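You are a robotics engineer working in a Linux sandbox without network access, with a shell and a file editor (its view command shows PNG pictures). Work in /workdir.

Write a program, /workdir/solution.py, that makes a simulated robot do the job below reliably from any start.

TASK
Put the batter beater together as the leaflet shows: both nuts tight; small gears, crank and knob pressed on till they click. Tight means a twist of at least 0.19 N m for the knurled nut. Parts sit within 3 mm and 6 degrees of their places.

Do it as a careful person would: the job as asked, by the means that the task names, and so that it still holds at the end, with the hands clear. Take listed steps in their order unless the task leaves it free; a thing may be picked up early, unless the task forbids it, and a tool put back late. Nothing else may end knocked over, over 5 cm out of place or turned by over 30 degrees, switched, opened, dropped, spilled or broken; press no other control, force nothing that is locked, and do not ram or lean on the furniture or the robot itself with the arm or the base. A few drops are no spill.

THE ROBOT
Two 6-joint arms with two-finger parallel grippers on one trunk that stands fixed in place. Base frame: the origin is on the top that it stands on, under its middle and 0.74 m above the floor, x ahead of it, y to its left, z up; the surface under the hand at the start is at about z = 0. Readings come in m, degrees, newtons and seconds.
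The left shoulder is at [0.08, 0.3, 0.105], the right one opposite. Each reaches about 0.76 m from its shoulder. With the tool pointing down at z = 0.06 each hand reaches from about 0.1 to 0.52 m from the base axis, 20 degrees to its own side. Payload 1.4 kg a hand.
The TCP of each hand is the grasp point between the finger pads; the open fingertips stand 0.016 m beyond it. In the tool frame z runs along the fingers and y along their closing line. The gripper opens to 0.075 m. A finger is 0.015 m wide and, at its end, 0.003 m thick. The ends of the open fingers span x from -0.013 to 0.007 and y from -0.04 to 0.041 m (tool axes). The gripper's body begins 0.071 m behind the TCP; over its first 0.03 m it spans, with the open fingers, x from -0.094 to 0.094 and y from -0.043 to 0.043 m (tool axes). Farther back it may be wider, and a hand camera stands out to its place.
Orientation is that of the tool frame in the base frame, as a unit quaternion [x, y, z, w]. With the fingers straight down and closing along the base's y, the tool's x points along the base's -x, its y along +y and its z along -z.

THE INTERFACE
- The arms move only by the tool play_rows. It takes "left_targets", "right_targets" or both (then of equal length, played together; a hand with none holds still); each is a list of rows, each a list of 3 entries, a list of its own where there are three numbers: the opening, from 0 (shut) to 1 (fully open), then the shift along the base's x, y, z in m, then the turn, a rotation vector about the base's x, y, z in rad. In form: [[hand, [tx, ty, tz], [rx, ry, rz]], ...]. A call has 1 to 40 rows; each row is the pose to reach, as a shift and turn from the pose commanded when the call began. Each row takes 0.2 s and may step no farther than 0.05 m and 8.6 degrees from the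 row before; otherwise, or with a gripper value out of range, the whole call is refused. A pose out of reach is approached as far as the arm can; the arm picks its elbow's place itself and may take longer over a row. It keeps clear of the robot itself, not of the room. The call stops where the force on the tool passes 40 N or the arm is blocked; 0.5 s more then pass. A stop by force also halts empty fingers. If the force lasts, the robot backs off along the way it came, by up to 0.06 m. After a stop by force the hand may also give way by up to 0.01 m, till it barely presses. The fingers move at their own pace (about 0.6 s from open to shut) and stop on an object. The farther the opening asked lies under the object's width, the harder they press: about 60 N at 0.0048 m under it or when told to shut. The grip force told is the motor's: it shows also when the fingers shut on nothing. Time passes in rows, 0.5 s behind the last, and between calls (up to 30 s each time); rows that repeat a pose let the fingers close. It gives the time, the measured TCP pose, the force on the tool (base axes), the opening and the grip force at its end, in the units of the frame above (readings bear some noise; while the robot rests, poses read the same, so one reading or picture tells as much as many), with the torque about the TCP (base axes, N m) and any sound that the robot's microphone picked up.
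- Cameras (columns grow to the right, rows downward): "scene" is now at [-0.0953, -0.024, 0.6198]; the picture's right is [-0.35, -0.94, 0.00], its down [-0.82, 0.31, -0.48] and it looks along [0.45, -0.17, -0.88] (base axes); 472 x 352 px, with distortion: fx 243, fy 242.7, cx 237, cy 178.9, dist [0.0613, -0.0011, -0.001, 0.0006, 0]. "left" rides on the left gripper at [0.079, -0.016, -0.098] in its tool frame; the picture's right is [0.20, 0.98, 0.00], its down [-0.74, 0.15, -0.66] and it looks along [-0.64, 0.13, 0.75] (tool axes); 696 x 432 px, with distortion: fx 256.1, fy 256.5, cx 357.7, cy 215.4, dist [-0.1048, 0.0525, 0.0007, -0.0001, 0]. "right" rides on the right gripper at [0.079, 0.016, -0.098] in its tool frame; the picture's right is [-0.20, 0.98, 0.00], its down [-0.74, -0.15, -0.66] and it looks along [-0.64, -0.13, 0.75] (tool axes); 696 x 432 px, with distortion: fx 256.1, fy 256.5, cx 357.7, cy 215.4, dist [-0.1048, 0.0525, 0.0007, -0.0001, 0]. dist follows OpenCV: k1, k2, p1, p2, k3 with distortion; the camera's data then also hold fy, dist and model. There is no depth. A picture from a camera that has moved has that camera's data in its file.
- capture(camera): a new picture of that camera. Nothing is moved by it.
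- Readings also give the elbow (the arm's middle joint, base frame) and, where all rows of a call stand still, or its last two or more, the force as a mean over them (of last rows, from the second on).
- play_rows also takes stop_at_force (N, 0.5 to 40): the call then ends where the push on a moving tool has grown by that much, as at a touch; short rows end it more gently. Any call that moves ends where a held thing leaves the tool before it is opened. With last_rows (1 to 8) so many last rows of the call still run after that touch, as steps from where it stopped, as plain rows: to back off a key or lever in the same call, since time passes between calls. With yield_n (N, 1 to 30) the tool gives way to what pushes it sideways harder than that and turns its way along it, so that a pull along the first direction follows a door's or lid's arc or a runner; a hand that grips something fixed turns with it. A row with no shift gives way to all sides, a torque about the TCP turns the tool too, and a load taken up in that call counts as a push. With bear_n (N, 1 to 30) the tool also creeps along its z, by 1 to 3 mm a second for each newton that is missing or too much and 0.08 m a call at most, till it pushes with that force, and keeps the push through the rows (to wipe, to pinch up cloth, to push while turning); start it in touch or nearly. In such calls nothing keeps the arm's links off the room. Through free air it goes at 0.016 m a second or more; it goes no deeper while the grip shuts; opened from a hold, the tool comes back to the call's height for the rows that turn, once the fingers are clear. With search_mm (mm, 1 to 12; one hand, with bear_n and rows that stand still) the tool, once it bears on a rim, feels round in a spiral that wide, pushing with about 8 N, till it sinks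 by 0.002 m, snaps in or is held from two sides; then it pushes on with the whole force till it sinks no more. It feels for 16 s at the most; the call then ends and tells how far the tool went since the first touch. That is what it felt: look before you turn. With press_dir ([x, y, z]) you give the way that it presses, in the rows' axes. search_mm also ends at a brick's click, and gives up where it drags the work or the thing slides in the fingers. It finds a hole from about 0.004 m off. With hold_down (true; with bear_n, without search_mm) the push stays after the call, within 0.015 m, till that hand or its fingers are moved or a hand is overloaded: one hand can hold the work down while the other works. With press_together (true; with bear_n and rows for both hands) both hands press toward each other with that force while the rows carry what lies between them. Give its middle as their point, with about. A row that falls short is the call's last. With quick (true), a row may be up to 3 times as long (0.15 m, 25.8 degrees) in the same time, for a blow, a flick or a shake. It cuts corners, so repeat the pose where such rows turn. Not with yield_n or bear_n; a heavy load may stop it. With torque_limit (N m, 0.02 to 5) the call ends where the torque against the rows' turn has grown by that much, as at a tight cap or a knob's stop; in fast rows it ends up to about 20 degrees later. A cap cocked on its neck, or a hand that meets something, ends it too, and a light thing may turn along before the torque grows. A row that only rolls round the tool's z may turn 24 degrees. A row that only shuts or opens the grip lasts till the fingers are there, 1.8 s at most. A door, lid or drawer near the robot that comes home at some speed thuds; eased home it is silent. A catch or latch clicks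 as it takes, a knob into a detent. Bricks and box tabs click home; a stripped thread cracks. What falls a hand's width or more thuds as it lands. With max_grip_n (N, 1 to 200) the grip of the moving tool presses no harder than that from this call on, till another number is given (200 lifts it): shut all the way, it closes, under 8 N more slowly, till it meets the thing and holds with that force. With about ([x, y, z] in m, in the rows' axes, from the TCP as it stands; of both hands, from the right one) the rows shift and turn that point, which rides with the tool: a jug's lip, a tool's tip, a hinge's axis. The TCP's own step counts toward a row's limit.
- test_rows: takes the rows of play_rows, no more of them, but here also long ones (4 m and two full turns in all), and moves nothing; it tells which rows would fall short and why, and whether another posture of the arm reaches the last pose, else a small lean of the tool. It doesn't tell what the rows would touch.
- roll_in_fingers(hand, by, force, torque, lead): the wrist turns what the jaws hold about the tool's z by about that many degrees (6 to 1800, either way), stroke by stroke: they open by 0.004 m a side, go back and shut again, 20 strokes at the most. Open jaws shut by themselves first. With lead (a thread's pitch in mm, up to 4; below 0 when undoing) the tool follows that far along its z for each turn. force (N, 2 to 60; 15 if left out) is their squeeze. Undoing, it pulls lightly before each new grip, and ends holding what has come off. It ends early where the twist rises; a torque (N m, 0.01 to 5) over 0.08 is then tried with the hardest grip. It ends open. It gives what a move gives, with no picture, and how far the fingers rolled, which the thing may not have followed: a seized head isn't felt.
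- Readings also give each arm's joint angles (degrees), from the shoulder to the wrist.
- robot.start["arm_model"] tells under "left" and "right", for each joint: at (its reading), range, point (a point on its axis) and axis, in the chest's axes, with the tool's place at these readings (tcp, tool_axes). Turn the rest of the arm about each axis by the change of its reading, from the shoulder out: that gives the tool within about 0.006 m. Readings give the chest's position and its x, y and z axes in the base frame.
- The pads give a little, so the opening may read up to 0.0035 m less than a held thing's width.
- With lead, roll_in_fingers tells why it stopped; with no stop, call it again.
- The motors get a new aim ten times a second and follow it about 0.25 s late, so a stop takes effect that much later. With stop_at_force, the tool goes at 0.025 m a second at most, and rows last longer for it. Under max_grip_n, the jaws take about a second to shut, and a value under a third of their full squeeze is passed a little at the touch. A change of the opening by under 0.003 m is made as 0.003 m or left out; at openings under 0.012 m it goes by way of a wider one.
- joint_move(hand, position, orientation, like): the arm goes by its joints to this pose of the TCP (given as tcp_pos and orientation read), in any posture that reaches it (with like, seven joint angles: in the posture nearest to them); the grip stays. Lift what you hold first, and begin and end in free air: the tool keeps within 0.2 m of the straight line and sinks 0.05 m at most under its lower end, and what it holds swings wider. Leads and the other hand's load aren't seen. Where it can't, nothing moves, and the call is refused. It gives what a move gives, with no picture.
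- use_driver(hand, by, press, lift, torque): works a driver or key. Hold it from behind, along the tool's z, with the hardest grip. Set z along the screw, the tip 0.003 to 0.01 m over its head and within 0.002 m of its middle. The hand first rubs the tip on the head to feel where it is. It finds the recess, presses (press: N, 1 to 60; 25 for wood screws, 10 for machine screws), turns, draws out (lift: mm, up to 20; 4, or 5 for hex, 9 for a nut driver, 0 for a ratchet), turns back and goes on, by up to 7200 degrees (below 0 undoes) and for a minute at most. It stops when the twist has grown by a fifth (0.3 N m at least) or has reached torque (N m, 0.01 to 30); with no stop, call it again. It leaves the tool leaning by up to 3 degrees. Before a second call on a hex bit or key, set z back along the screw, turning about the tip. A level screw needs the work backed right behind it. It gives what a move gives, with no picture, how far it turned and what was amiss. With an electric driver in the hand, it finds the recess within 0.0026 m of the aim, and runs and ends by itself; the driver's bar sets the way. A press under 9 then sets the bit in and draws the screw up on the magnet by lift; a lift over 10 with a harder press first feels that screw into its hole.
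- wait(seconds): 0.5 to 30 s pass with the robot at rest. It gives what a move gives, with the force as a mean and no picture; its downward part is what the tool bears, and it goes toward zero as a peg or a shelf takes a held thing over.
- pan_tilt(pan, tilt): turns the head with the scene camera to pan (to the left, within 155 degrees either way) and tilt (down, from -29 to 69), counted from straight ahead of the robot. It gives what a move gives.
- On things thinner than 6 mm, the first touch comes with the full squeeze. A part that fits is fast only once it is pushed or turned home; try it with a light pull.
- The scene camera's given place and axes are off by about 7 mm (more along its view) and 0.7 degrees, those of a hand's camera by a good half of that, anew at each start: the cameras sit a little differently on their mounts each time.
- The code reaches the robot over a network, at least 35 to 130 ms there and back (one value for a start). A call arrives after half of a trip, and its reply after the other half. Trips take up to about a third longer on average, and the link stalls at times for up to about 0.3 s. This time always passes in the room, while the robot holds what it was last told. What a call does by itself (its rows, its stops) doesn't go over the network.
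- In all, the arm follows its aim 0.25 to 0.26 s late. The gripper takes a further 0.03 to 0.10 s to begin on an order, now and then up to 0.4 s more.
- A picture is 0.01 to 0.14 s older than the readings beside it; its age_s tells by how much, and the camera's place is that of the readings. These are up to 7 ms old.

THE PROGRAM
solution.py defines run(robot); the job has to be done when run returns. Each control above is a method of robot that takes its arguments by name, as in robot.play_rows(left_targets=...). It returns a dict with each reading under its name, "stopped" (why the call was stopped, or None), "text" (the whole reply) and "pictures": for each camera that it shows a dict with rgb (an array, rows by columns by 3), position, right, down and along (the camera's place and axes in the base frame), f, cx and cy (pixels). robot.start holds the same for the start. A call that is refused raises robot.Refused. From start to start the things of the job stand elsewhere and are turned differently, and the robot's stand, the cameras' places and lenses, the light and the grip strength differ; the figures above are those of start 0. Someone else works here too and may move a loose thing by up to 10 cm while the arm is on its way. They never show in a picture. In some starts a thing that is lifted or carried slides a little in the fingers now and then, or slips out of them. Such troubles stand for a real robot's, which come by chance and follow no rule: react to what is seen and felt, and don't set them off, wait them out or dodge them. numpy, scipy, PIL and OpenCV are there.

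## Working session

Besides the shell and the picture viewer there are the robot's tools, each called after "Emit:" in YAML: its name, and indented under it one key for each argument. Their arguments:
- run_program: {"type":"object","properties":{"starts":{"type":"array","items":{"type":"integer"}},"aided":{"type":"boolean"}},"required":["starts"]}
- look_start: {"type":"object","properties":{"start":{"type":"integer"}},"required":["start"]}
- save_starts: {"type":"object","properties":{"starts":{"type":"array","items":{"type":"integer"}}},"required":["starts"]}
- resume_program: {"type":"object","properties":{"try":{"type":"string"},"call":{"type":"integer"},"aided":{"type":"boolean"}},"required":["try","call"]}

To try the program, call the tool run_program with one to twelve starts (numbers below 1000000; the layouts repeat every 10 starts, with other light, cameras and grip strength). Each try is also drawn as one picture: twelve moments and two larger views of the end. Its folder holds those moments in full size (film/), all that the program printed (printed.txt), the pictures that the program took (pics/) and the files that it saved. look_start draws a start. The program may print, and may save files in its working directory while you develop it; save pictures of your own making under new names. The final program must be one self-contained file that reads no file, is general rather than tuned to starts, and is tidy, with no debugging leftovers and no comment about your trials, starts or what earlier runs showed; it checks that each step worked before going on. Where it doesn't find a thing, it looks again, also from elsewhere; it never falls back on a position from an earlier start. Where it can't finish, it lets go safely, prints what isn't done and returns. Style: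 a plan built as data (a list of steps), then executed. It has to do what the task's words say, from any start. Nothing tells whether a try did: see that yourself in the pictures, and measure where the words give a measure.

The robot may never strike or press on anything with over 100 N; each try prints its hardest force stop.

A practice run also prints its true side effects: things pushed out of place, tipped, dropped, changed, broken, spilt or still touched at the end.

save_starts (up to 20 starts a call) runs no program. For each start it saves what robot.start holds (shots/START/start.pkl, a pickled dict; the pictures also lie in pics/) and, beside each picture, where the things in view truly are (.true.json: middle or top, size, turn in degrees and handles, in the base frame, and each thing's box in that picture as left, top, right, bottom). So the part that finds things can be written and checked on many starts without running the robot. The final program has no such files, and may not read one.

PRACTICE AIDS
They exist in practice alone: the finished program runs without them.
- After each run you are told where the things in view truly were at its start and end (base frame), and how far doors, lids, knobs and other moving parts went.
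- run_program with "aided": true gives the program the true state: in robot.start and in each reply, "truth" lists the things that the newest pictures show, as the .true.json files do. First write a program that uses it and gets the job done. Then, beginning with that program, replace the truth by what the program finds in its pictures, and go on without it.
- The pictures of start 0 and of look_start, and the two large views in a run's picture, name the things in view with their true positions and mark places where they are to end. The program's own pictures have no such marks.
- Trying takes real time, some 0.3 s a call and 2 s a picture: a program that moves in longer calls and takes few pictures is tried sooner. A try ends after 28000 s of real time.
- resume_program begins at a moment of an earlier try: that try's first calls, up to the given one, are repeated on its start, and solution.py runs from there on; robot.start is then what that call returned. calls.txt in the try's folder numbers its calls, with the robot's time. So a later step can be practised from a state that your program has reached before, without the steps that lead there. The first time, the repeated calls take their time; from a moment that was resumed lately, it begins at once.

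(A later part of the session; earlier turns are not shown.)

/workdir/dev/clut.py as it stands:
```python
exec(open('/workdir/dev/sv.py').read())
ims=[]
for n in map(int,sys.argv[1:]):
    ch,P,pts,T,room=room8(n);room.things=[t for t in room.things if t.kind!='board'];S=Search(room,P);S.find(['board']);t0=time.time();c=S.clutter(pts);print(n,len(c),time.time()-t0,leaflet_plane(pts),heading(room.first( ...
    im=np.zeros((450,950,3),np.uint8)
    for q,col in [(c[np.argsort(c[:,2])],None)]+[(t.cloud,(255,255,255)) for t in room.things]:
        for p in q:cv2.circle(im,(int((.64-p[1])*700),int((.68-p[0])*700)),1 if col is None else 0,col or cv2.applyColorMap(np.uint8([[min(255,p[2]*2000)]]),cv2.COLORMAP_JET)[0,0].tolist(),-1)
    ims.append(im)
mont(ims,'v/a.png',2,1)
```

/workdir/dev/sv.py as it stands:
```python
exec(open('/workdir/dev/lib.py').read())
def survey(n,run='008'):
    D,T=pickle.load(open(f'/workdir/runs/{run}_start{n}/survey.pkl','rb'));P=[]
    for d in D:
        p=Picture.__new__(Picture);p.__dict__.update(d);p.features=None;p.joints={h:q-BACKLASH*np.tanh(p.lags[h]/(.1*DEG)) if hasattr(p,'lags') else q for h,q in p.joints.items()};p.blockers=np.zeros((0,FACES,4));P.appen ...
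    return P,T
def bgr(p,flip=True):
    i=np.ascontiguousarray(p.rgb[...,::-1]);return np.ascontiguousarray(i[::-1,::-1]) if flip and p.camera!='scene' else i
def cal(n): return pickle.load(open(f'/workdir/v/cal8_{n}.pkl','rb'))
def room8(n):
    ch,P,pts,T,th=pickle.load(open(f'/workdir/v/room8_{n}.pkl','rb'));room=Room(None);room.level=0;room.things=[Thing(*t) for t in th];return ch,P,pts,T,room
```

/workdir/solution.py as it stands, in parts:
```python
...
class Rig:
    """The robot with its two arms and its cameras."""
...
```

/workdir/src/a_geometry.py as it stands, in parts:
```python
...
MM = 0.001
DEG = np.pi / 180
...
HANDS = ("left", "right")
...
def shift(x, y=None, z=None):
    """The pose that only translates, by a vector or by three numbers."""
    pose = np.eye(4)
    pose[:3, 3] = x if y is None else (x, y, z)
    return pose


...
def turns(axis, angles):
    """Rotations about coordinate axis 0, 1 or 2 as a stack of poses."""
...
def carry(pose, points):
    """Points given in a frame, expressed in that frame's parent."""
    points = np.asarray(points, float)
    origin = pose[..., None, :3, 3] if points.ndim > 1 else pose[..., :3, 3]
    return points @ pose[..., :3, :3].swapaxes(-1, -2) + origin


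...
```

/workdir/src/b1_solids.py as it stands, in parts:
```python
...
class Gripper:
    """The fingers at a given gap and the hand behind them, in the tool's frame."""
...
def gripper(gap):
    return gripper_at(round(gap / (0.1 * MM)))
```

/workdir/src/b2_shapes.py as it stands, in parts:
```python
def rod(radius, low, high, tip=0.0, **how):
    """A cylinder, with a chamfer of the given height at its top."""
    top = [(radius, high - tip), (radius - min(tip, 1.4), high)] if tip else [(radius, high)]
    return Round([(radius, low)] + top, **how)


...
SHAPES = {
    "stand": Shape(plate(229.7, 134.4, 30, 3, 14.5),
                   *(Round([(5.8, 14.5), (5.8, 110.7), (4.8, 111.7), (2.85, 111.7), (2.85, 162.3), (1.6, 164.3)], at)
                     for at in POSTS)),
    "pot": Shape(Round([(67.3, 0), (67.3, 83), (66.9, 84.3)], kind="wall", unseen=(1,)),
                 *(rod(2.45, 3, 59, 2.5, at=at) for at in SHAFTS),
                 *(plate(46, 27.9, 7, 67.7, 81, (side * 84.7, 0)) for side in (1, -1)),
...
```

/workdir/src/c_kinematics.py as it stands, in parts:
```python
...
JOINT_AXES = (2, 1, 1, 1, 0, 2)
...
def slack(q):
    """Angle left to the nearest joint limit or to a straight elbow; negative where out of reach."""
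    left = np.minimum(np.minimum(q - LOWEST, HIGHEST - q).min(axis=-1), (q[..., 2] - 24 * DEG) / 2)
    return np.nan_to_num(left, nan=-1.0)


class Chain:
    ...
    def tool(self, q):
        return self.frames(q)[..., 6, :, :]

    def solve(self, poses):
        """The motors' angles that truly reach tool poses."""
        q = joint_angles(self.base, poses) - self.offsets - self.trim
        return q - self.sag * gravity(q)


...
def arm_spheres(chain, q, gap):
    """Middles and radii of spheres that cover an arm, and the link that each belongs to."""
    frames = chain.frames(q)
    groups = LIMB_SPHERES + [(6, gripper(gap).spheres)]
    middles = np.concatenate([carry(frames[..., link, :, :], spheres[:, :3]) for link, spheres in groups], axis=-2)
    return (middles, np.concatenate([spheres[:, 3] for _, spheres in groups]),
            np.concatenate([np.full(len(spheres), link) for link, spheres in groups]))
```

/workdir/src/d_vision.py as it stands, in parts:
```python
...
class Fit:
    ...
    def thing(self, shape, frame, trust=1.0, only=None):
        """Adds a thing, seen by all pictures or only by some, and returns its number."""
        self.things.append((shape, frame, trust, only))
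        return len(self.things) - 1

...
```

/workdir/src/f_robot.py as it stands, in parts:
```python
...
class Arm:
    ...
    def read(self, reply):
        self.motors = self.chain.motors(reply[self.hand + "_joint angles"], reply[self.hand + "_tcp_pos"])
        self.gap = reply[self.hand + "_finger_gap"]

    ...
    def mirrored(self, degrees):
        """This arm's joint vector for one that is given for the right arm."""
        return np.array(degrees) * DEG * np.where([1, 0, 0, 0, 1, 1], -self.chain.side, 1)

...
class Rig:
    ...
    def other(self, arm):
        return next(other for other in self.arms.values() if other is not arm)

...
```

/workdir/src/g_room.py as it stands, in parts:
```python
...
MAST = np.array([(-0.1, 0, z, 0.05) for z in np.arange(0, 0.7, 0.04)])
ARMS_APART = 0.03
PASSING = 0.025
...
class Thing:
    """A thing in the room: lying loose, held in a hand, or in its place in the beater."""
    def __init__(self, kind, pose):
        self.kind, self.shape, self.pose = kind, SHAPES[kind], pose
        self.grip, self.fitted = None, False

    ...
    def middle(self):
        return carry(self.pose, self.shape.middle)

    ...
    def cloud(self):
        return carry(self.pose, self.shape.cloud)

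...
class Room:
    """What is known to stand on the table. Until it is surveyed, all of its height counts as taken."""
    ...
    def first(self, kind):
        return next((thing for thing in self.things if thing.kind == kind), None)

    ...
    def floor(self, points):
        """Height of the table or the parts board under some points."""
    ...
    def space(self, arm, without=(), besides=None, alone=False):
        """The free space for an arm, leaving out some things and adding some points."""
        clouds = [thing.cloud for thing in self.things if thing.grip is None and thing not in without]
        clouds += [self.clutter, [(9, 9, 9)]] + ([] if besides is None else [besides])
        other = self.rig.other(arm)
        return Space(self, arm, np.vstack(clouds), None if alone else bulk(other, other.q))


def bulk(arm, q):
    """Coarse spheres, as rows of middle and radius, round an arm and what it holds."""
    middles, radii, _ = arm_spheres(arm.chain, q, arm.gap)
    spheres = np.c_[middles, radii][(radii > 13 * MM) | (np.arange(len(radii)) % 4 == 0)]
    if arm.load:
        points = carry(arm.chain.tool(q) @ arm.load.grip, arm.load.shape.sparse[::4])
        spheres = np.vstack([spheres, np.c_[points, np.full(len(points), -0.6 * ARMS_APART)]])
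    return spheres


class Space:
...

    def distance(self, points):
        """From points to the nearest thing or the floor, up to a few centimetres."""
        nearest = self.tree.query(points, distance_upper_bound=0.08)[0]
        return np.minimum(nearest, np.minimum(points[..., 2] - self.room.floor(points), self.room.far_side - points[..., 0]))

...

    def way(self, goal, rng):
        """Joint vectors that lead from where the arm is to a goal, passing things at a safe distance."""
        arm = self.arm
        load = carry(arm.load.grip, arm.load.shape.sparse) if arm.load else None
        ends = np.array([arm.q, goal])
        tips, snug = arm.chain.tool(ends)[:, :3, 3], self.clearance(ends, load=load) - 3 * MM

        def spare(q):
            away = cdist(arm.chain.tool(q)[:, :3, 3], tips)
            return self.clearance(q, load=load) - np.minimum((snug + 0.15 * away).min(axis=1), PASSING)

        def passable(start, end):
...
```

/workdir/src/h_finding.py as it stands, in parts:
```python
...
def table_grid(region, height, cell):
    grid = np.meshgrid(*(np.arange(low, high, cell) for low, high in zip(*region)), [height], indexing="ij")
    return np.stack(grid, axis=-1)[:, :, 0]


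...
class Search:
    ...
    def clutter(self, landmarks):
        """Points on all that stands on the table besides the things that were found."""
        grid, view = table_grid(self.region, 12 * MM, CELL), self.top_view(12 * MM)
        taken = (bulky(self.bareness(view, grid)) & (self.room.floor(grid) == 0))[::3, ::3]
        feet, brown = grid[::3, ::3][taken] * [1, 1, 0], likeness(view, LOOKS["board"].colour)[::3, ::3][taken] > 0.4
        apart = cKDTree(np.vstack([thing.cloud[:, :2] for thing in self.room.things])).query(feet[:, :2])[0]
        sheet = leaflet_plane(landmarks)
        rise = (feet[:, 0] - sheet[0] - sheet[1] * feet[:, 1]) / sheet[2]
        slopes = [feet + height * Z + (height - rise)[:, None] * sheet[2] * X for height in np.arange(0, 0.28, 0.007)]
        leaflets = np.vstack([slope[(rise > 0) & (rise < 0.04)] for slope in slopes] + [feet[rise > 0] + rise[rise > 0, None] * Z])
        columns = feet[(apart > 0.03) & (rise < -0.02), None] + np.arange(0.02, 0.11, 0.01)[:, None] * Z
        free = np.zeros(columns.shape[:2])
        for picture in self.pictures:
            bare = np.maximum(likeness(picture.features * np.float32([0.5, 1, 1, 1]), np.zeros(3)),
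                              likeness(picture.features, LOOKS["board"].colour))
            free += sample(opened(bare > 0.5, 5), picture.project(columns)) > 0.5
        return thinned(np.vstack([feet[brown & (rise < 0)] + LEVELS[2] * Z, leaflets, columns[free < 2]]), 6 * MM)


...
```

View /workdir/v/a.png

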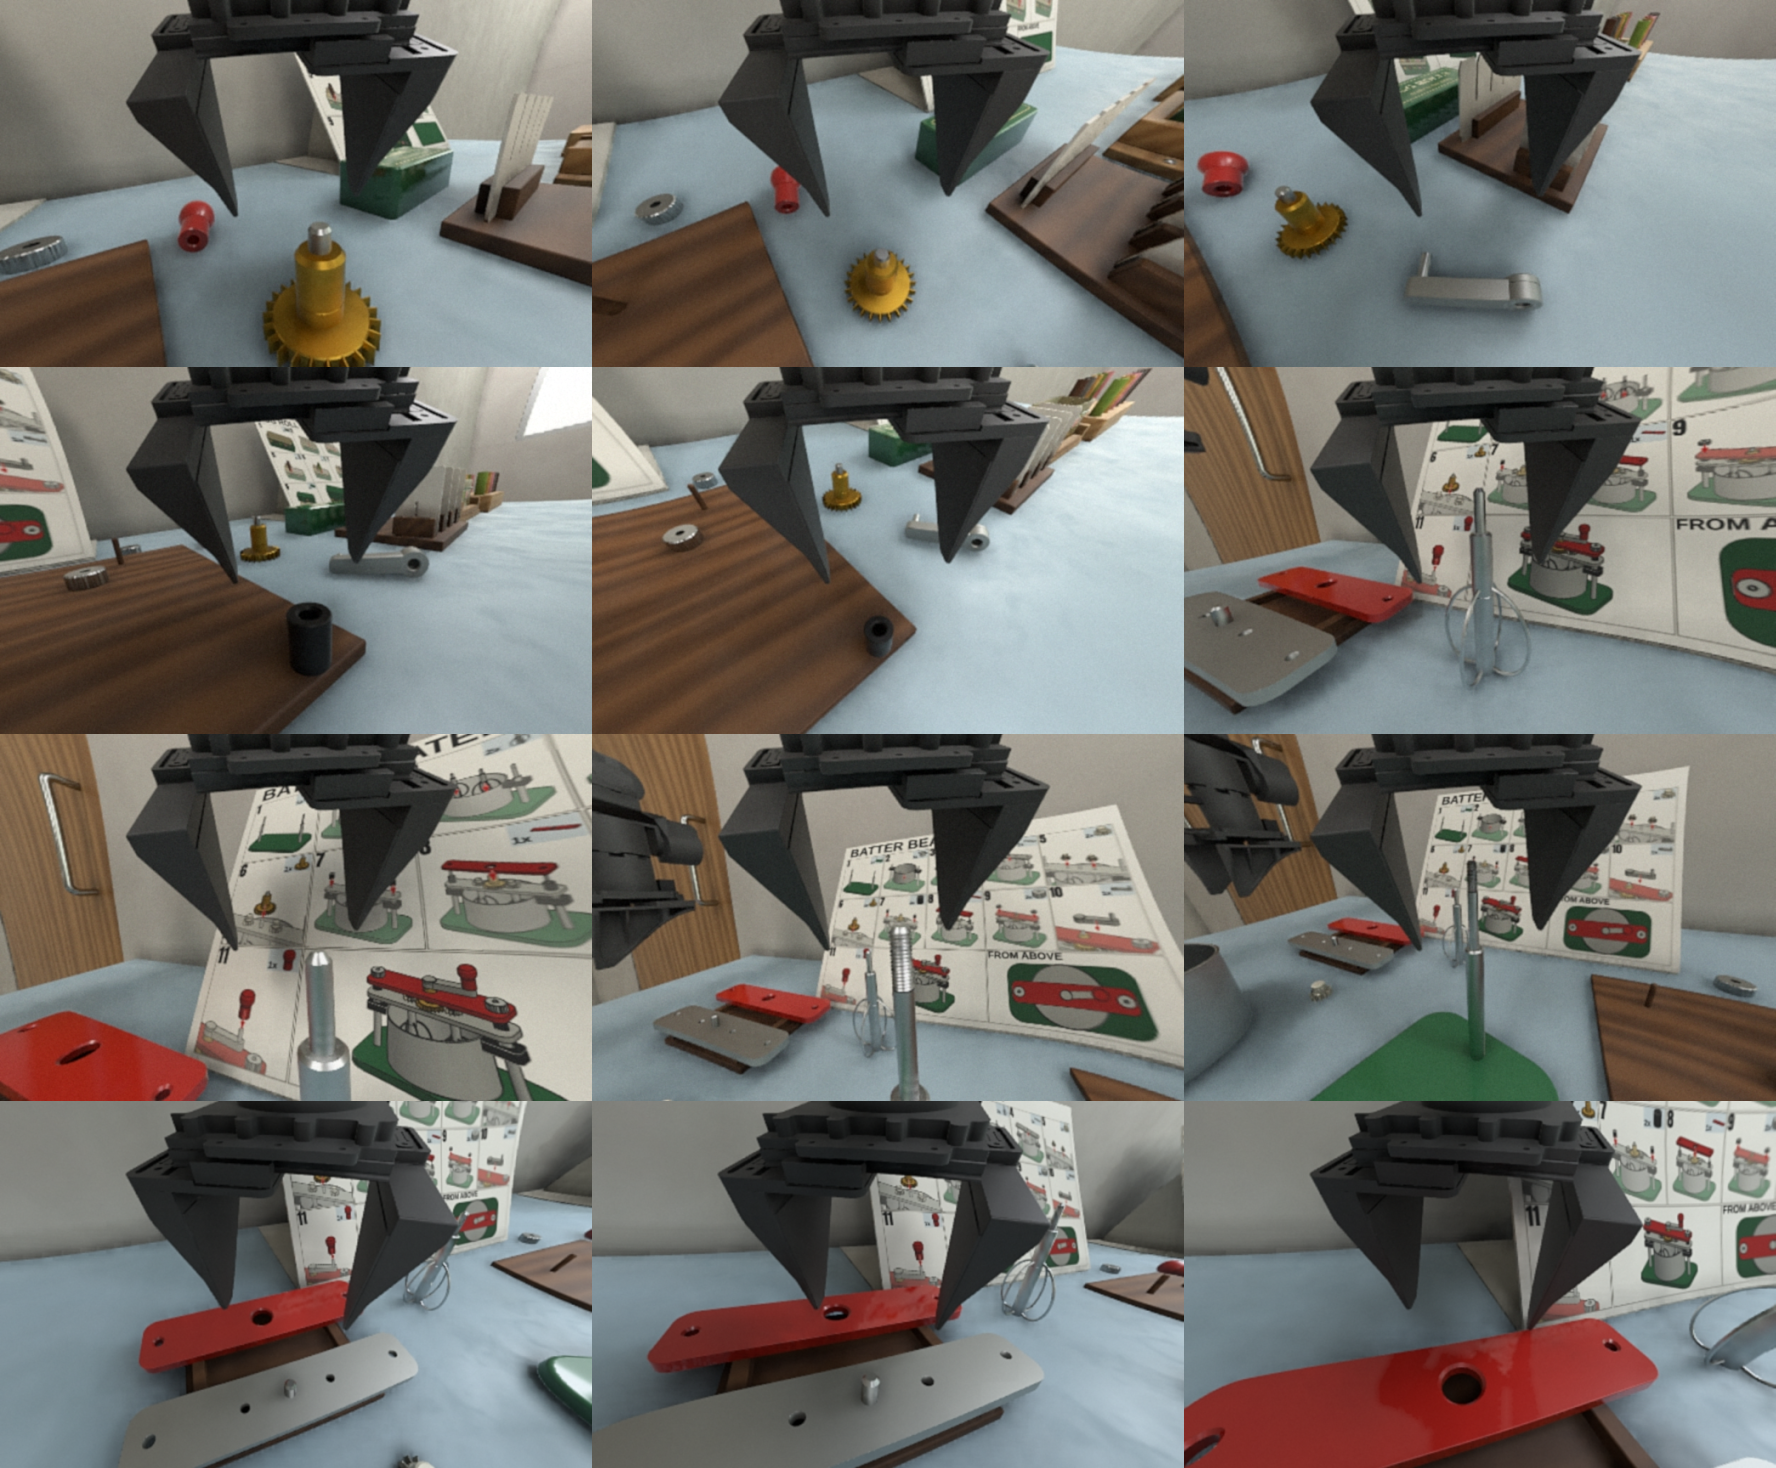

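```bash
cd /workdir && python3 - <<'E'
import re
def sub(f,a,b):
    s=open(f).read(); assert s.count(a)==1,(f,a,s.count(a)); open(f,'w').write(s.replace(a,b))
sub('src/b2_shapes.py','''kind="wall", unseen=(1,)),
''','''kind="wall", unseen=(1,)), rod(64, 0, 3, kind="room"),
''')
sub('src/h_finding.py','slope[(rise > 0) & (rise < 0.04)]','slope[(rise > 0.05) & (rise < 0.08)]')
sub('src/h_finding.py','[feet[rise > 0] + rise[rise > 0, None] * Z]','[(feet + rise[:, None] * Z)[(rise > 0) & (apart > 0.045)]]')
sub('src/g_room.py','ARMS_APART = 0.03','ARMS_APART = 0.012')
sub('src/g_room.py','def way(self, goal, rng):','def way(self, goal):')
sub('src/g_room.py','''        arm = self.arm
        load =''','''        arm, rng = self.arm, self.room.rng
        load =''')
sub('src/g_room.py','np.full(len(points), -0.6 * ARMS_APART)','np.zeros(len(points))')
E
sed -i "s/^    im=np.zeros/    pickle.dump((ch,[(t.kind,t.pose) for t in room.things],c,T),open(f'v\/scene_{n}.pkl','wb'))\n    im=np.zeros/; s/,2,1)$/,2,.8)/" dev/clut.py
(python3 dev/clut.py 1 2 3 9 > v/o1 &  sleep 1; python3 dev/clut.py 0 4 5 6 7 8; wait; cat v/o1)
```

```text
0 19096 0.6621851921081543 [ 0.536 -0.027  0.58 ] 0.16630751047213838
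4 13487 0.7015881538391113 [ 0.539 -0.044  0.577] 2.518344682454996
5 15839 0.7052390575408936 [0.554 0.009 0.578] -0.3419033618141248
6 17666 0.6306149959564209 [0.545 0.003 0.581] -0.5971228675873591
7 11652 0.6080892086029053 [0.546 0.047 0.578] -2.627065577026705
8 13950 0.548710823059082 [0.547 0.046 0.576] -2.2521011656756054
1 16100 0.6856794357299805 [ 0.538 -0.001  0.581] -0.013005584720236888
2 17385 0.7196042537689209 [0.546 0.005 0.578] -2.6150300963018833
3 15063 0.6509048938751221 [0.544 0.041 0.578] -1.567610481887277
9 13137 0.6484799385070801 [ 0.547 -0.027  0.576] 0.5708282571251531
```

View /workdir/v/a.png

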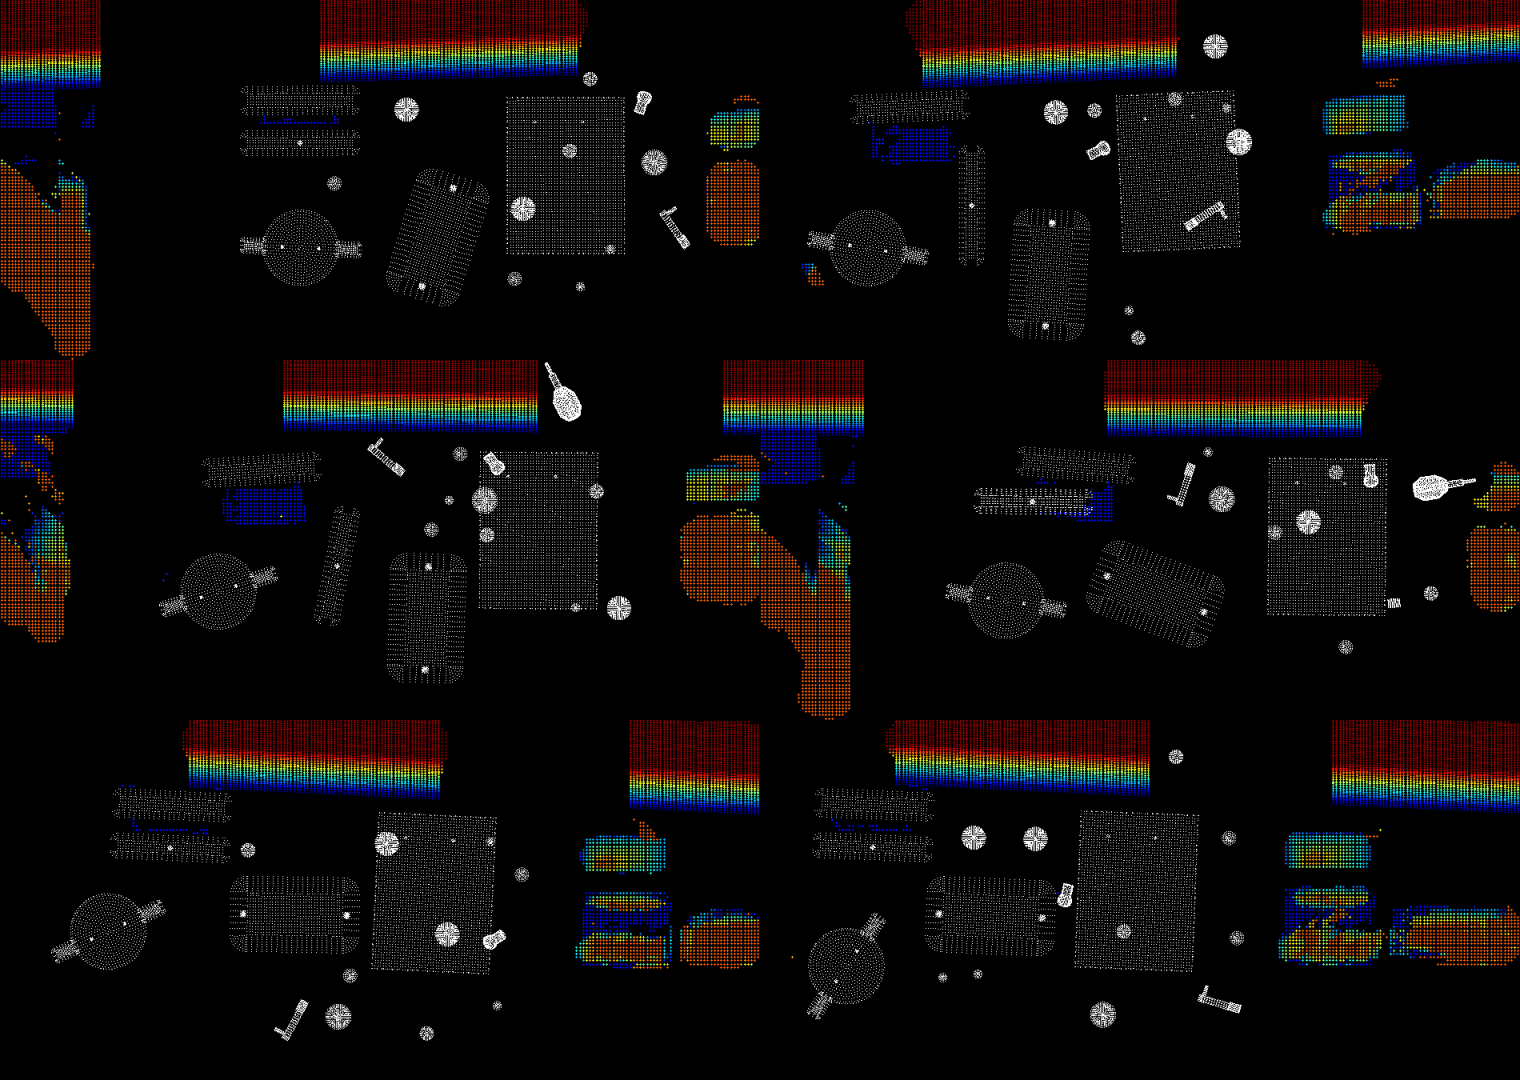

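```bash
cd /workdir && sed -i 's/feet\[brown & (rise < 0)\] + LEVELS\[2\] \* Z/feet[brown \& (rise < 0)] + LEVELS[1] * Z/' src/h_finding.py && cat > src/i_planning.py <<'E'


# ---------------------------------------------------------------- choosing grasps

ABOVE = 0.045
HOVER = 6 * MM
HOPELESS = 12.0


class Pinch:
    """A place where the fingers may take a part, in mm.

    bearing is that of the closing line about the part's axis, in degrees; span is the widest that the fingers pass
    on their way there; depths tell how far their tips go beyond the place; cost is how much worse than the best it is.
    """

    def __init__(self, point, width, bearing=90, span=None, depths=(4, 7, 11), cost=0.0):
        self.frame = shift(np.array(point) * MM) @ turns(2, (bearing - 90) * DEG)
        self.width, self.opening = width * MM, ((span or width) + 10) * MM
        self.depths, self.cost = np.array(depths) * MM, cost


class Grasp:
    """One way of holding a part: the tool's pose in the part's frame, and the middle of the touch in the tool's."""

    def __init__(self, pinch, flip, pitch, depth):
        self.width, self.opening, self.pitch = pinch.width, pinch.opening, pitch
        self.touch = np.array([np.interp(depth, [0, 0.008, 0.012], [0.0005, -0.0029, -0.0046]), Gripper.MIDDLE[1], 0.016 - depth])
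        self.pose = pinch.frame @ turns(2, flip) @ turns(1, np.pi - pitch) @ shift(-self.touch)
        self.cost = pinch.cost + 0.08 * (pinch.depths.max() - depth) / MM + 0.4 * pitch ** 2


class Part:
    """How a kind of part is handled: its weight, in how many turns about its axis it looks the same, and its pinches."""

    def __init__(self, kind, weight, copies, *pinches):
        self.kind, self.weight, self.pinches = kind, weight, pinches
        self.turns = turns(2, np.arange(copies) * 2 * np.pi / copies)

    @functools.cached_property
    def grasps(self):
        """The grasps in which nothing but the fingers' faces meets the part."""
        skin, grasps = cKDTree(SHAPES[self.kind].cloud), []
        flips = (0,) if SHAPES[self.kind].is_round else (0, np.pi)
        for pinch in self.pinches:
            spheres = gripper(pinch.width + 5 * MM).spheres
            for flip, pitch, depth in itertools.product(flips, np.arange(-100, 101, 10) * DEG, pinch.depths):
                grasp = Grasp(pinch, flip, pitch, depth)
                margin = np.where(spheres[:, 2] < -0.04, 4 * MM, 1 * MM)
                if (skin.query(carry(grasp.pose, spheres[:, :3]))[0] > spheres[:, 3] + margin).all():
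                    grasps.append(grasp)
        return grasps

    def tools(self, pose):
        """The tool's poses for each look-alike turn of the part and each grasp."""
        return pose @ self.turns[:, None] @ np.array([grasp.pose for grasp in self.grasps])


def rim_pinch(bearing):
    return Pinch((66.3 * np.cos(bearing * DEG), 66.3 * np.sin(bearing * DEG), 72), 2, bearing, 8, (11,), abs(bearing - 90) / 60)


ROUND = 24
PARTS = {part.kind: part for part in (
    Part("pot", 2.0, 2, *map(rim_pinch, (55, 70, 90, 110, 125))),
    Part("beater", 0.3, ROUND, Pinch((0, 0, 83), 11.7, depths=(4, 8)), Pinch((0, 0, 104), 5.8, depths=(4, 8), cost=0.6)),
    Part("bridge", 1.0, 2, *(Pinch((x, 0, 4), 44, depths=(3, 6), cost=x / 30) for x in (0, 20, 45))),
    Part("small gear", 0.1, ROUND, Pinch((0, 0, 14), 14.8, depths=(3, 5))),
    Part("drive gear", 0.5, ROUND, Pinch((0, 0, 25), 17.8)),
    Part("sleeve", 0.05, ROUND, Pinch((0, 0, 12), 15.2, depths=(4, 7))),
    Part("cover", 1.0, 2, *(Pinch((x, 0, 3.7), 50, depths=(3, 6), cost=x / 30) for x in (0, 20, 45))),
    Part("nut", 0.3, ROUND, Pinch((0, 0, 6.8), 24.3, depths=(3, 4.5))),
    Part("crank", 0.5, 1, Pinch((0, 0, 7), 21.4, depths=(4, 7)), Pinch((22, 0, 6), 14, depths=(4, 7), cost=0.3),
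         Pinch((58, 0, 22), 5.8, 0, depths=(4, 7), cost=1.0)),
    Part("knob", 0.1, ROUND, Pinch((0, 0, 29), 25.4, depths=(4, 8), cost=0.4), Pinch((0, 0, 12), 17.6, span=22, depths=(4, 7))),
)}


def station_costs(space, part, pose, rises, wanted=True):
    """How awkward it is to have a part at a pose and so much above it, for each look-alike turn and each grasp."""
    tools = part.tools(pose)
    q = space.arm.chain.solve(np.array([shift(rise * Z) @ tools for rise in rises]))
    spare = slack(q).min(axis=0)
    costs = np.where((spare > 2 * DEG) & wanted, 1.5 * np.exp(-spare / (6 * DEG)), np.inf)
    costs += 0.3 * (q[0, ..., 4] / (60 * DEG)) ** 2 + 0.15 * (q[0, ..., 5] / (90 * DEG)) ** 2
    costs[np.isnan(costs)] = np.inf
    openings = np.array([grasp.opening for grasp in part.grasps])
    for level, opening in itertools.product(q, np.unique(openings)):
        some = np.isfinite(costs) & (openings == opening)
        low, wide = space.margins(level[some], opening)
        costs[some] += np.where(np.minimum(low, wide) > 0.5 * MM, 3 * np.exp(-wide / (4 * MM)) + 1.5 * np.exp(-low / (2 * MM)), np.inf)
    return costs


def pressing_costs(arm, part, pose):
    """How badly each look-alike turn and grasp suits a firm push along the part's axis."""
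    frames = arm.chain.frames(arm.chain.solve(part.tools(pose)))
    axes = frames[..., range(3, 6), :3, JOINT_AXES[3:]]
    levers = np.sum(np.cross(np.moveaxis(axes, 0, -2), pose[:3, 3] - frames[..., 3:6, :3, 3])[..., 2] ** 2, axis=-1)
    return np.nan_to_num(np.sqrt(levers) / 0.08, nan=np.inf)


class Carry:
    """A way to take a part from where it lies to a pose: the arm, the grasp and the part's pose at both ends."""

    def __init__(self, arm, part, start, start_costs, end, end_costs):
        totals = start_costs.min(axis=0) + end_costs.min(axis=0) + [grasp.cost for grasp in part.grasps]
        best = totals.argmin()
        self.arm, self.grasp, self.cost = arm, part.grasps[best], totals[best]
        self.start_turn, self.end_turn = (part.turns[costs[:, best].argmin()] for costs in (start_costs, end_costs))
        self.start, self.end, self.last = start, end, True


def free_spots(room, thing, count):
    """Places on the bare table with much room round them, within easy reach of both arms."""
    grid = table_grid(((0.12, -0.3), (0.46, 0.4)), 0.01, 0.015).reshape(-1, 3)
    clouds = [other.cloud for other in room.things if other is not thing and other.grip is None]
    room_left = cKDTree(np.vstack(clouds + [room.clutter])[:, :2]).query(grid[:, :2])[0] - thing.shape.cloud[:, :2].max()
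    merit = np.minimum(room_left, 0.06) - 0.15 * np.linalg.norm(grid[:, :2] - room.first("stand").middle[:2] * [1, 0.5], axis=1)
    merit[room_left < 0.012] = -np.inf
    for _ in range(count):
        if np.isfinite(merit.max()):
            yield grid[merit.argmax()] * [1, 1, 0]
            merit[np.linalg.norm(grid - grid[merit.argmax()], axis=1) < 0.09] = -np.inf


def plan_carry(room, thing, seat, travel, pressed):
    """The best way to take a thing to its seat, or else to a spot on the table from where that is easier."""
    part, arms = PARTS[thing.kind], list(room.rig.arms.values())
    spaces = {arm: room.space(arm, [thing], alone=True) for arm in arms}
    picks = {arm: station_costs(spaces[arm], part, thing.pose, (0, ABOVE)) + thing.failures.get(arm, 0) for arm in arms}
    seats = {arm: station_costs(spaces[arm], part, seat, (0, travel + 2 * HOVER)) for arm in arms}
    for arm in arms if pressed else ():
        seats[arm] += pressing_costs(arm, part, seat)
    ways = [Carry(arm, part, thing.pose, picks[arm], seat, seats[arm]) for arm in arms]
    for spot in free_spots(room, thing, 4) if min(way.cost for way in ways) > HOPELESS / 2 else ():
        for swing in turns(2, np.arange(1 if thing.shape.is_round else 6) * 2 * np.pi / 6 / len(part.turns)):
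            pose = shift(spot) @ swing @ shift(-thing.shape.middle * [1, 1, 0])
            stops = {arm: station_costs(spaces[arm], part, pose, (0, ABOVE)) for arm in arms}
            onward = min(Carry(arm, part, pose, stops[arm], seat, seats[arm]).cost for arm in arms)
            for arm in arms:
                ways.append(Carry(arm, part, thing.pose, picks[arm], pose, stops[arm]))
                ways[-1].cost, ways[-1].last = 0.6 * ways[-1].cost + onward + 1, False
    return min(ways, key=lambda way: way.cost)
E
python3 - <<'E'
def sub(f,a,b):
    s=open(f).read(); assert s.count(a)==1,(f,a,s.count(a)); open(f,'w').write(s.replace(a,b))
s=open('/workdir/src/g_room.py').read()
a=s.index('    def distance(self, points):');b=s.index('    def way(self')
s=s[:a]+'''    def margins(self, q, gap, load=None):
        """For each joint vector, the room left above the floor and the room left to all else.

        A load is given as points in the tool's frame.
        """
        if not len(q):
            return np.zeros((2, 0))
        middles, radii, links = arm_spheres(self.arm.chain, q, gap)
        coarse = (radii > 13 * MM) | (np.arange(len(radii)) % 4 == 0)
        hand, trunk = coarse & (links == 6), links < 2
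        folded = np.linalg.norm(middles[:, hand, None] - middles[:, None, trunk], axis=-1) - radii[hand, None] - radii[trunk]
        others = self.robot
        if load is not None:
            middles = np.concatenate([middles, carry(self.arm.chain.tool(q), load)], axis=1)
            radii, links = np.r_[radii, np.zeros(len(load))], np.r_[links, np.full(len(load), 7)]
            coarse = np.r_[coarse, np.arange(len(load)) % 4 == 0]
            foot = np.linalg.norm(middles[:, links == 7, None] - middles[:, None, links == 0], axis=-1) - radii[links == 0]
            folded = np.minimum(folded, foot.min(axis=(1, 2), keepdims=True))
        apart = (cdist(middles[:, coarse].reshape(-1, 3), others[:, :3]) - others[:, 3]).min(axis=1).reshape(len(q), -1)
        nearest = np.minimum(self.tree.query(middles[:, links > 0], distance_upper_bound=0.075)[0],
                             self.room.far_side - middles[:, links > 0, 0]) - radii[links > 0]
        low = middles[:, links > 1, 2] - self.room.floor(middles[:, links > 1]) - radii[links > 1]
        wide = np.min([folded.min(axis=(1, 2)), (apart - radii[coarse]).min(axis=1) - ARMS_APART, nearest.min(axis=1)], axis=0)
        return np.minimum([low.min(axis=1), wide], 0.035)

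    def clearance(self, q, load=None):
        """Room left round the arm for each joint vector; negative also where it is out of reach."""
        result, reached = np.full(len(q), -1.0), slack(q) > 0
        result[reached] = self.margins(q[reached], self.arm.gap, load).min(axis=0)
        return result

'''+s[b:]
s=s.replace("self.grip, self.fitted = None, False","self.grip, self.fitted, self.failures = None, False, {}")
open('/workdir/src/g_room.py','w').write(s)
E
cat > dev/plan1.py <<'E'
exec(open('/workdir/dev/sv.py').read())
class FakeRobot:
    Refused=Exception
    def __init__(s,n): s.start=pickle.load(open(f'/workdir/shots/{n}/start.pkl','rb'))
def scene(n):
    ch,th,c,T=pickle.load(open(f'/workdir/v/scene_{n}.pkl','rb'));rig=Rig(FakeRobot(n))
    for h,a in rig.arms.items():
        a.chain=rig.chains[h]=ch[h];a.aim=a.motors=a.mirrored([-60,-35,105,75,0,0])
    room=Room(rig);room.level=0;room.far_side=.72;room.things=[Thing(*t) for t in th];c[abs(c[:,2]-.017)<1e-6,2]=.008;room.clutter=c;return rig,room
SEQ=[('pot',0,14.5,82),('beater',32.5,17.5,56),('beater',-32.5,17.5,56),('bridge',0,111.7,52.6),('small gear',32.5,120,11),('small gear',-32.5,120,11),('drive gear',0,119.7,14.5),('sleeve',92.2,119.7,44.6),('sleeve',-92.2,119.7,44.6),('cover',0,140.5,24),('nut',92.2,160,5),('nut',-92.2,160,5),('crank',0,155.5,9),('knob',58,166.6,19)]
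if __name__=='__main__':
  print({k:(len(p.grasps),int(min(g.pitch for g in p.grasps)/DEG),int(max(g.pitch for g in p.grasps)/DEG)) for k,p in PARTS.items()})
  for n in map(int,sys.argv[1:]):
    rig,room=scene(n);S=room.first('stand').pose;out=[];t0=time.time()
    for kind,x,z,tr in SEQ:
        seat=S@shift(x*MM,0,z*MM);c=[t for t in room.things if t.kind==kind and not t.fitted]
        if not c: continue
        th=c[0];o=kind[:3]
        for k in range(3):
            w=plan_carry(room,th,seat,tr*MM,kind in('small gear','crank','knob'))
            o+=f" {w.arm.hand[0]}{w.cost:.1f}p{w.grasp.pitch/DEG:.0f}w{w.grasp.width*1e3:.0f}"
            if w.last: break
            th.pose=w.end;o+='>'
        th.pose=seat;th.fitted=True;out.append(o)
    print(n,f'{time.time()-t0:.0f}s',' | '.join(out),flush=True)
E
(python3 dev/plan1.py 0 1 2 3 4 > v/o1 & python3 dev/plan1.py 5 6 7 8 9 | tail -5 > v/o2; wait; cat v/o1 v/o2)
```

```text
{'pot': (54, 0, 50), 'beater': (84, -100, 100), 'bridge': (150, -100, 100), 'small gear': (6, -29, 20), 'drive gear': (54, -70, 100), 'sleeve': (42, -100, 100), 'cover': (151, -100, 100), 'nut': (42, -100, 100), 'crank': (194, -100, 100), 'knob': (56, -100, 100)}
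0 15s pot l0.4p30w2 | bea r0.2p20w12 | bea r0.3p30w12 | bri l1.2p40w44 | sma r0.8p10w15 | sma r0.8p10w15 | dri r0.4p20w18 | sle r1.3p20w15 | sle r1.7p20w15 | cov l1.3p40w50 | nut r2.5p10w24 | nut r1.2p20w24 | cra linfp-100w21 | kno r5.9p90w18
1 14s pot r0.5p40w2 | bea r0.2p30w12 | bea r0.2p20w12 | bri l1.2p30w44 | sma r1.0p10w15 | sma r0.7p10w15 | dri r0.4p20w18 | sle l1.5p30w15 | sle r1.2p20w15 | cov l1.2p30w50 | nut r1.2p20w24 | nut r0.9p20w24 | cra r6.5p80w6 | kno r4.7p-50w25
2 13s pot l0.2p30w2 | bea r0.2p30w12 | bea r0.3p20w12 | bri l1.0p40w44 | sma r1.2p10w15 | sma r1.3p20w15 | dri r0.4p20w18 | sle r1.2p30w15 | sle r1.7p20w15 | cov l1.1p30w50 | nut l1.1p20w24 | nut l2.3p40w24 | cra r5.6p80w6 | kno r4.3p70w25
3 15s pot r0.7p50w2 | bea r0.2p20w12 | bea r0.2p20w12 | bri r1.6p50w44 | sma r1.0p10w15 | sma r0.9p10w15 | dri r0.4p30w18 | sle l1.4p30w15 | sle r1.1p20w15 | cov l2.0p-30w50 | nut r2.4p20w24 | nut r1.0p20w24 | cra linfp-100w21 | kno r3.0p50w25
4 13s pot l0.4p20w2 | bea l0.3p30w12 | bea r0.3p40w12 | bri linfp-40w44 | sma r1.7p20w15 | dri r0.7p40w18 | sle r1.9p30w15 | sle l1.1p20w15 | cov l1.1p20w50 | nut l1.2p20w24 | nut l0.9p20w24 | cra linfp-100w21 | kno r4.1p60w25
5 16s pot r0.7p40w2 | bea linfp-100w12 | bea r0.3p30w12 | bri linfp-40w44 | sma r1.1p10w15 | sma r1.0p10w15 | dri r0.6p20w18 | sle r1.6p20w15 | sle r1.3p30w15 | cov l2.8p50w50 | nut r2.3p20w24 | nut r2.5p20w24 | cra linfp-100w21 | kno r4.5p-40w25
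6 21s pot r0.2p40w2 | bea r0.2p30w12 | bea linfp-100w12 | bri l1.0p30w44 | sma r1.0p10w15 | sma r0.8p10w15 | dri r0.3p20w18 | sle linfp-100w15 | sle r1.3p20w15 | cov r0.8p50w50 | nut r1.1p20w24 | nut r2.4p20w24 | cra l6.2p60w6 | kno r4.1p-40w25
7 16s pot l0.9p30w2 | bea r0.3p40w12 | bea r0.4p30w12 | bri l1.7p30w44 | sma l1.0p10w15 | sma r1.7p20w15 | dri l0.4p30w18 | sle l1.4p30w15 | sle r1.9p30w15 | cov l2.4p-20w50 | nut l1.1p20w24 | nut l1.3p20w24 | cra l6.4p70w6 | kno r3.6p50w25
8 19s pot l0.9p30w2 | bea l0.2p30w12 | bea l0.2p30w12 | bri linfp-40w44 | sma r2.1p10w15> l0.9p10w15 | sma r2.1p10w15> l1.0p10w15 | dri l0.6p30w18 | sle l1.9p40w15 | sle l1.4p20w15 | cov linfp-40w50 | nut l2.6p20w24 | nut r1.9p40w24 | cra r6.3p50w6> l3.3p20w6 | kno linfp-100w25
9 17s pot l0.5p20w2 | bea l0.2p20w12 | bea l0.3p30w12 | bri l1.5p30w44 | sma l0.8p10w15 | sma r3.4p-30w15 | dri l0.4p20w18 | sle l1.4p20w15 | sle r1.9p30w15 | cov l1.4p30w50 | nut l1.2p20w24 | nut r2.8p30w24 | cra r5.0p90w6 | kno r3.9p-40w25> l1.6p20w25
```

```bash
cd /workdir && cat > dev/plan2.py <<'E'
__name__='x';exec(open('/workdir/dev/plan1.py').read())
for arg in sys.argv[1:]:
    n,want=arg.split(':');want,_,nth=want.partition('#');nth=int(nth or 0);rig,room=scene(int(n));S=room.first('stand').pose
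    for kind,x,z,tr in SEQ:
        seat=S@shift(x*MM,0,z*MM);c=[t for t in room.things if t.kind==kind and not t.fitted]
        if not c: continue
        th=c[0]
        if kind.startswith(want):
            nth-=1
            if nth<0:break
        th.pose=seat;th.fitted=True
    part=PARTS[kind];print('==',arg,th.middle,th.pose[:3,2])
    for arm in rig.arms.values():
        sp=room.space(arm,[th],alone=True)
        for nm,pose,rs in(('pick',th.pose,(0,ABOVE)),('seat',seat,(0,tr*MM+2*HOVER))):
            c=station_costs(sp,part,pose,rs).min(0);d={}
            for g,v in zip(part.grasps,c):
                if np.isfinite(v):k=(round(g.width*1e3),round(g.pitch/DEG));d[k]=min(d.get(k,99),v)
            q=arm.chain.solve(part.tools(pose));ok=slack(q)>2*DEG;m=sp.margins(q[ok],part.grasps[0].opening)
            print(arm.hand[0],nm,ok.sum(),(m.min(0).max()*1e3).round(1) if ok.any() else '',' '.join(f'{k[0]}/{k[1]}:{v:.1f}' for k,v in sorted(d.items()))[:420])
E
python3 dev/plan2.py 0:cra 5:bea 6:bea#1 6:sle 8:bri 8:cov 8:kno 4:bri
```

```text
== 0:cra [ 0.275 -0.572  0.009] [ 0.57  -0.822 -0.02 ]
l pick 0  
l seat 38 7.7 6/30:0.5 6/40:0.3 6/50:0.3 6/60:0.4 6/70:0.4 6/80:0.5 6/90:0.5 6/100:1.3 14/40:0.9 14/50:0.9 14/60:1.0 14/70:1.1 14/80:2.8 21/40:0.9 21/50:0.8 21/60:0.8 21/70:1.0
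r pick 5 -5.0 
r seat 74 9.5 6/10:1.2 6/20:0.5 6/30:0.3 6/40:0.3 6/50:0.3 6/60:0.4 6/70:0.5 6/80:0.6 6/90:1.1 14/-50:3.8 14/-40:2.5 14/-30:1.3 14/-20:1.4 14/10:1.9 14/20:1.2 14/30:1.1 14/40:1.2 14/50:1.5 14/60:2.1 21/-40:1.5 21/-30:1.0 21/-20:1.2 21/-10:1.8 21/10:1.5 21/20:1.0 21/30:0.9 21/40:0.9 21/50:1.0 21/60:1.2 21/70:1.8
== 5:bea [ 0.625 -0.36   0.015] [ 0.868  0.445 -0.22 ]
l pick 0  
l seat 397 30.6 6/-60:2.0 6/-50:0.9 6/-40:0.7 6/-30:0.8 6/30:0.1 6/40:0.0 6/50:0.0 6/60:0.0 6/70:0.0 6/80:0.0 6/90:0.1 12/-40:2.5 12/-30:1.2 12/20:0.9 12/30:0.1 12/40:0.1 12/50:0.1 12/60:0.0 12/70:0.1 12/80:0.6
r pick 28 -23.2 
r seat 682 30.9 6/-60:2.2 6/-50:0.6 6/-40:0.5 6/-30:0.7 6/-20:1.3 6/10:0.8 6/20:0.2 6/30:0.0 6/40:0.0 6/50:0.0 6/60:0.0 6/70:0.2 6/80:0.6 12/-40:2.0 12/-30:0.9 12/-20:0.8 12/-10:1.1 12/10:0.5 12/20:0.2 12/30:0.1 12/40:0.0 12/50:0.1 12/60:0.1 12/70:0.3 12/80:2.5
== 6:bea#1 [ 0.456 -0.583  0.016] [ 0.164 -0.96  -0.226]
l pick 0  
l seat 466 30.5 6/-60:1.8 6/-50:0.7 6/-40:0.6 6/-30:0.7 6/20:0.9 6/30:0.1 6/40:0.0 6/50:0.0 6/60:0.0 6/70:0.0 6/80:0.1 6/90:0.3 12/-40:2.1 12/-30:1.0 12/-20:1.0 12/20:0.4 12/30:0.1 12/40:0.1 12/50:0.1 12/60:0.1 12/70:0.1 12/80:0.6
r pick 62 -15.9 
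r seat 687 31.8 6/-60:1.6 6/-50:0.5 6/-40:0.4 6/-30:0.5 6/-20:0.7 6/-10:1.3 6/10:0.6 6/20:0.1 6/30:0.0 6/40:0.1 6/50:0.2 6/60:0.3 6/70:0.4 6/80:0.5 6/90:1.2 12/-40:1.9 12/-30:0.8 12/-20:0.7 12/-10:0.9 12/10:0.3 12/20:0.1 12/30:0.2 12/40:0.2 12/50:0.3 12/60:0.5 12/70:1.1 12/80:3.0
== 6:sle [ 0.246 -0.492  0.008] [-0.077  0.997  0.016]
l pick 0  
l seat 266 7.9 15/-70:2.7 15/-60:1.6 15/-50:1.1 15/-40:1.1 15/-30:1.1 15/-20:1.4 15/20:0.8 15/30:0.7 15/40:0.8 15/50:0.9 15/60:1.0 15/70:1.0 15/80:1.1 15/90:1.3
r pick 223 2.0 15/-100:1.7 15/-90:1.4 15/-80:1.7
r seat 252 7.9 15/-60:2.3 15/-50:1.2 15/-40:1.1 15/-30:1.1 15/-20:1.5 15/20:0.9 15/30:0.7 15/40:0.7 15/50:1.0 15/60:1.2 15/70:1.3 15/80:1.3 15/90:1.9
== 8:bri [0.453 0.439 0.028] [0. 0. 1.]
l pick 180 12.4 44/-40:1.3 44/-30:0.5 44/-20:0.5 44/-10:0.5 44/0:0.6 44/10:0.5 44/20:0.4 44/30:0.4 44/40:0.5 44/50:0.8
l seat 156 29.5 
r pick 0  
r seat 35 16.9 44/50:0.3 44/60:0.2 44/70:0.2 44/80:0.2 44/90:0.7
== 8:cov [0.529 0.435 0.021] [0. 0. 1.]
l pick 139 14.5 50/-40:2.4 50/-30:0.6 50/-20:0.7 50/-10:1.1 50/30:0.9 50/40:0.6 50/50:0.7
l seat 63 22.6 
r pick 0  
r seat 34 20.4 50/50:0.2 50/60:0.1 50/70:0.1 50/80:0.2 50/90:0.2 50/100:1.4
== 8:kno [0.366 0.094 0.012] [-0.958  0.244  0.149]
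l pick 285 0.4 
l seat 197 16.5 18/-50:1.4 18/90:1.6 25/-70:2.2 25/-60:0.8 25/-50:0.6 25/-40:0.8 25/-30:1.3 25/20:1.1 25/30:0.2 25/40:0.1 25/50:0.1 25/60:0.1 25/70:0.1 25/80:0.1 25/90:0.3 25/100:1.7
r pick 399 0.4 
r seat 86 15.6 18/90:1.2 18/100:2.4 25/70:0.3 25/80:0.2 25/90:0.4 25/100:1.1
== 4:bri [0.313 0.262 0.011] [0. 0. 1.]
l pick 102 0.7 44/0:1.1
l seat 153 29.5 44/-30:1.4 44/-20:1.3 44/-10:1.2 44/10:0.6 44/20:0.3 44/30:0.4 44/40:0.3 44/50:0.6
r pick 3 -76.1 
r seat 44 21.4 
```

```bash
cd /workdir && cat > /tmp/t.py <<'E'
__name__='x';exec(open('/workdir/dev/plan1.py').read())
print({h:[j['range'] for j in FakeRobot(0).start['arm_model'][h]['joints']] if 'joints' in FakeRobot(0).start['arm_model'][h] else FakeRobot(0).start['arm_model'][h] for h in HANDS[:1]})
for n in range(10):
    rig,room=scene(n);S=room.first('stand').pose;part=PARTS['bridge'];o=f'{n} '
    for arm in rig.arms.values():
        o+=f' {arm.hand[0]} off {arm.chain.offsets[1:4].sum()/DEG:.1f} '
        for lim in (10,30,50):
            ok=np.array([-30*DEG<=g.pitch<=lim*DEG+.01 and abs(g.pitch)<=lim*DEG+.01 for g in part.grasps])
            q=arm.chain.solve(part.tools(S@shift(0,0,.1693)))[:,ok].reshape(-1,6)
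            q2=q.copy();q2[:,3]=0;q=q[slack(q2)>0]
            o+=f'{q[:,3].min()/DEG:.0f} ' if len(q) else '- '
    print(o)
E
python3 /tmp/t.py
```

```text
{'left': {'at': [0.5, 25.03, 0.0, 75.98, 79.23, 89.4, 0.67], 'range': [[-148.0, 173.0], [-88.0, 118.0], [0.0, 0.0], [2.0, 175.0], [-88.0, 88.0], [2.0, 178.0], [-118.0, 118.0]], 'point': [[0.06, 0.3, -0.0409], [0.08, 0.2998, 0.0], [0.08, 0.2998, 0.0], [0.1917, 0.2988, 0.2392], [0.4437, 0.2967, 0.2513], [0.4828, 0.2963, 0.1771], [0.4432, 0.2963, 0.142]], 'axis': [[0.0, 0.0, -1.0], [0.0087, 1.0, 0.0], [0.0, 0.0, 0.0], [0.0087, 1.0, 0.0], [0.0087, 1.0, 0.0], [1.0, -0.0087, -0.0044], [0.0045, 0.0104, 0.9999]], 'slides': [False, False, False, False, False, False, False], 'tcp': [0.3986, 0.2948, 0.0112], 'tool_axes': [[-1.0, -0.003, 0.0045], [-0.003, 0.9999, -0.0104], [-0.0045, -0.0104, -0.9999]]}}
0  l off 1.5 - 81 53  r off 0.8 81 70 64 
1  l off 0.8 98 66 36  r off 0.6 82 67 55 
2  l off -2.0 - 69 39  r off -1.1 83 66 55 
3  l off -0.8 86 79 78  r off 3.9 80 63 54 
4  l off 3.5 79 67 61  r off -2.4 - 93 93 
5  l off -1.9 102 84 82  r off -1.2 83 70 63 
6  l off 0.1 86 67 53  r off 1.4 80 57 36 
7  l off -4.1 86 71 67  r off 2.5 - 70 37 
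8  l off -3.9 90 85 85  r off 2.5 - - 39 
9  l off 0.3 82 69 65  r off -3.0 - 76 40 
```

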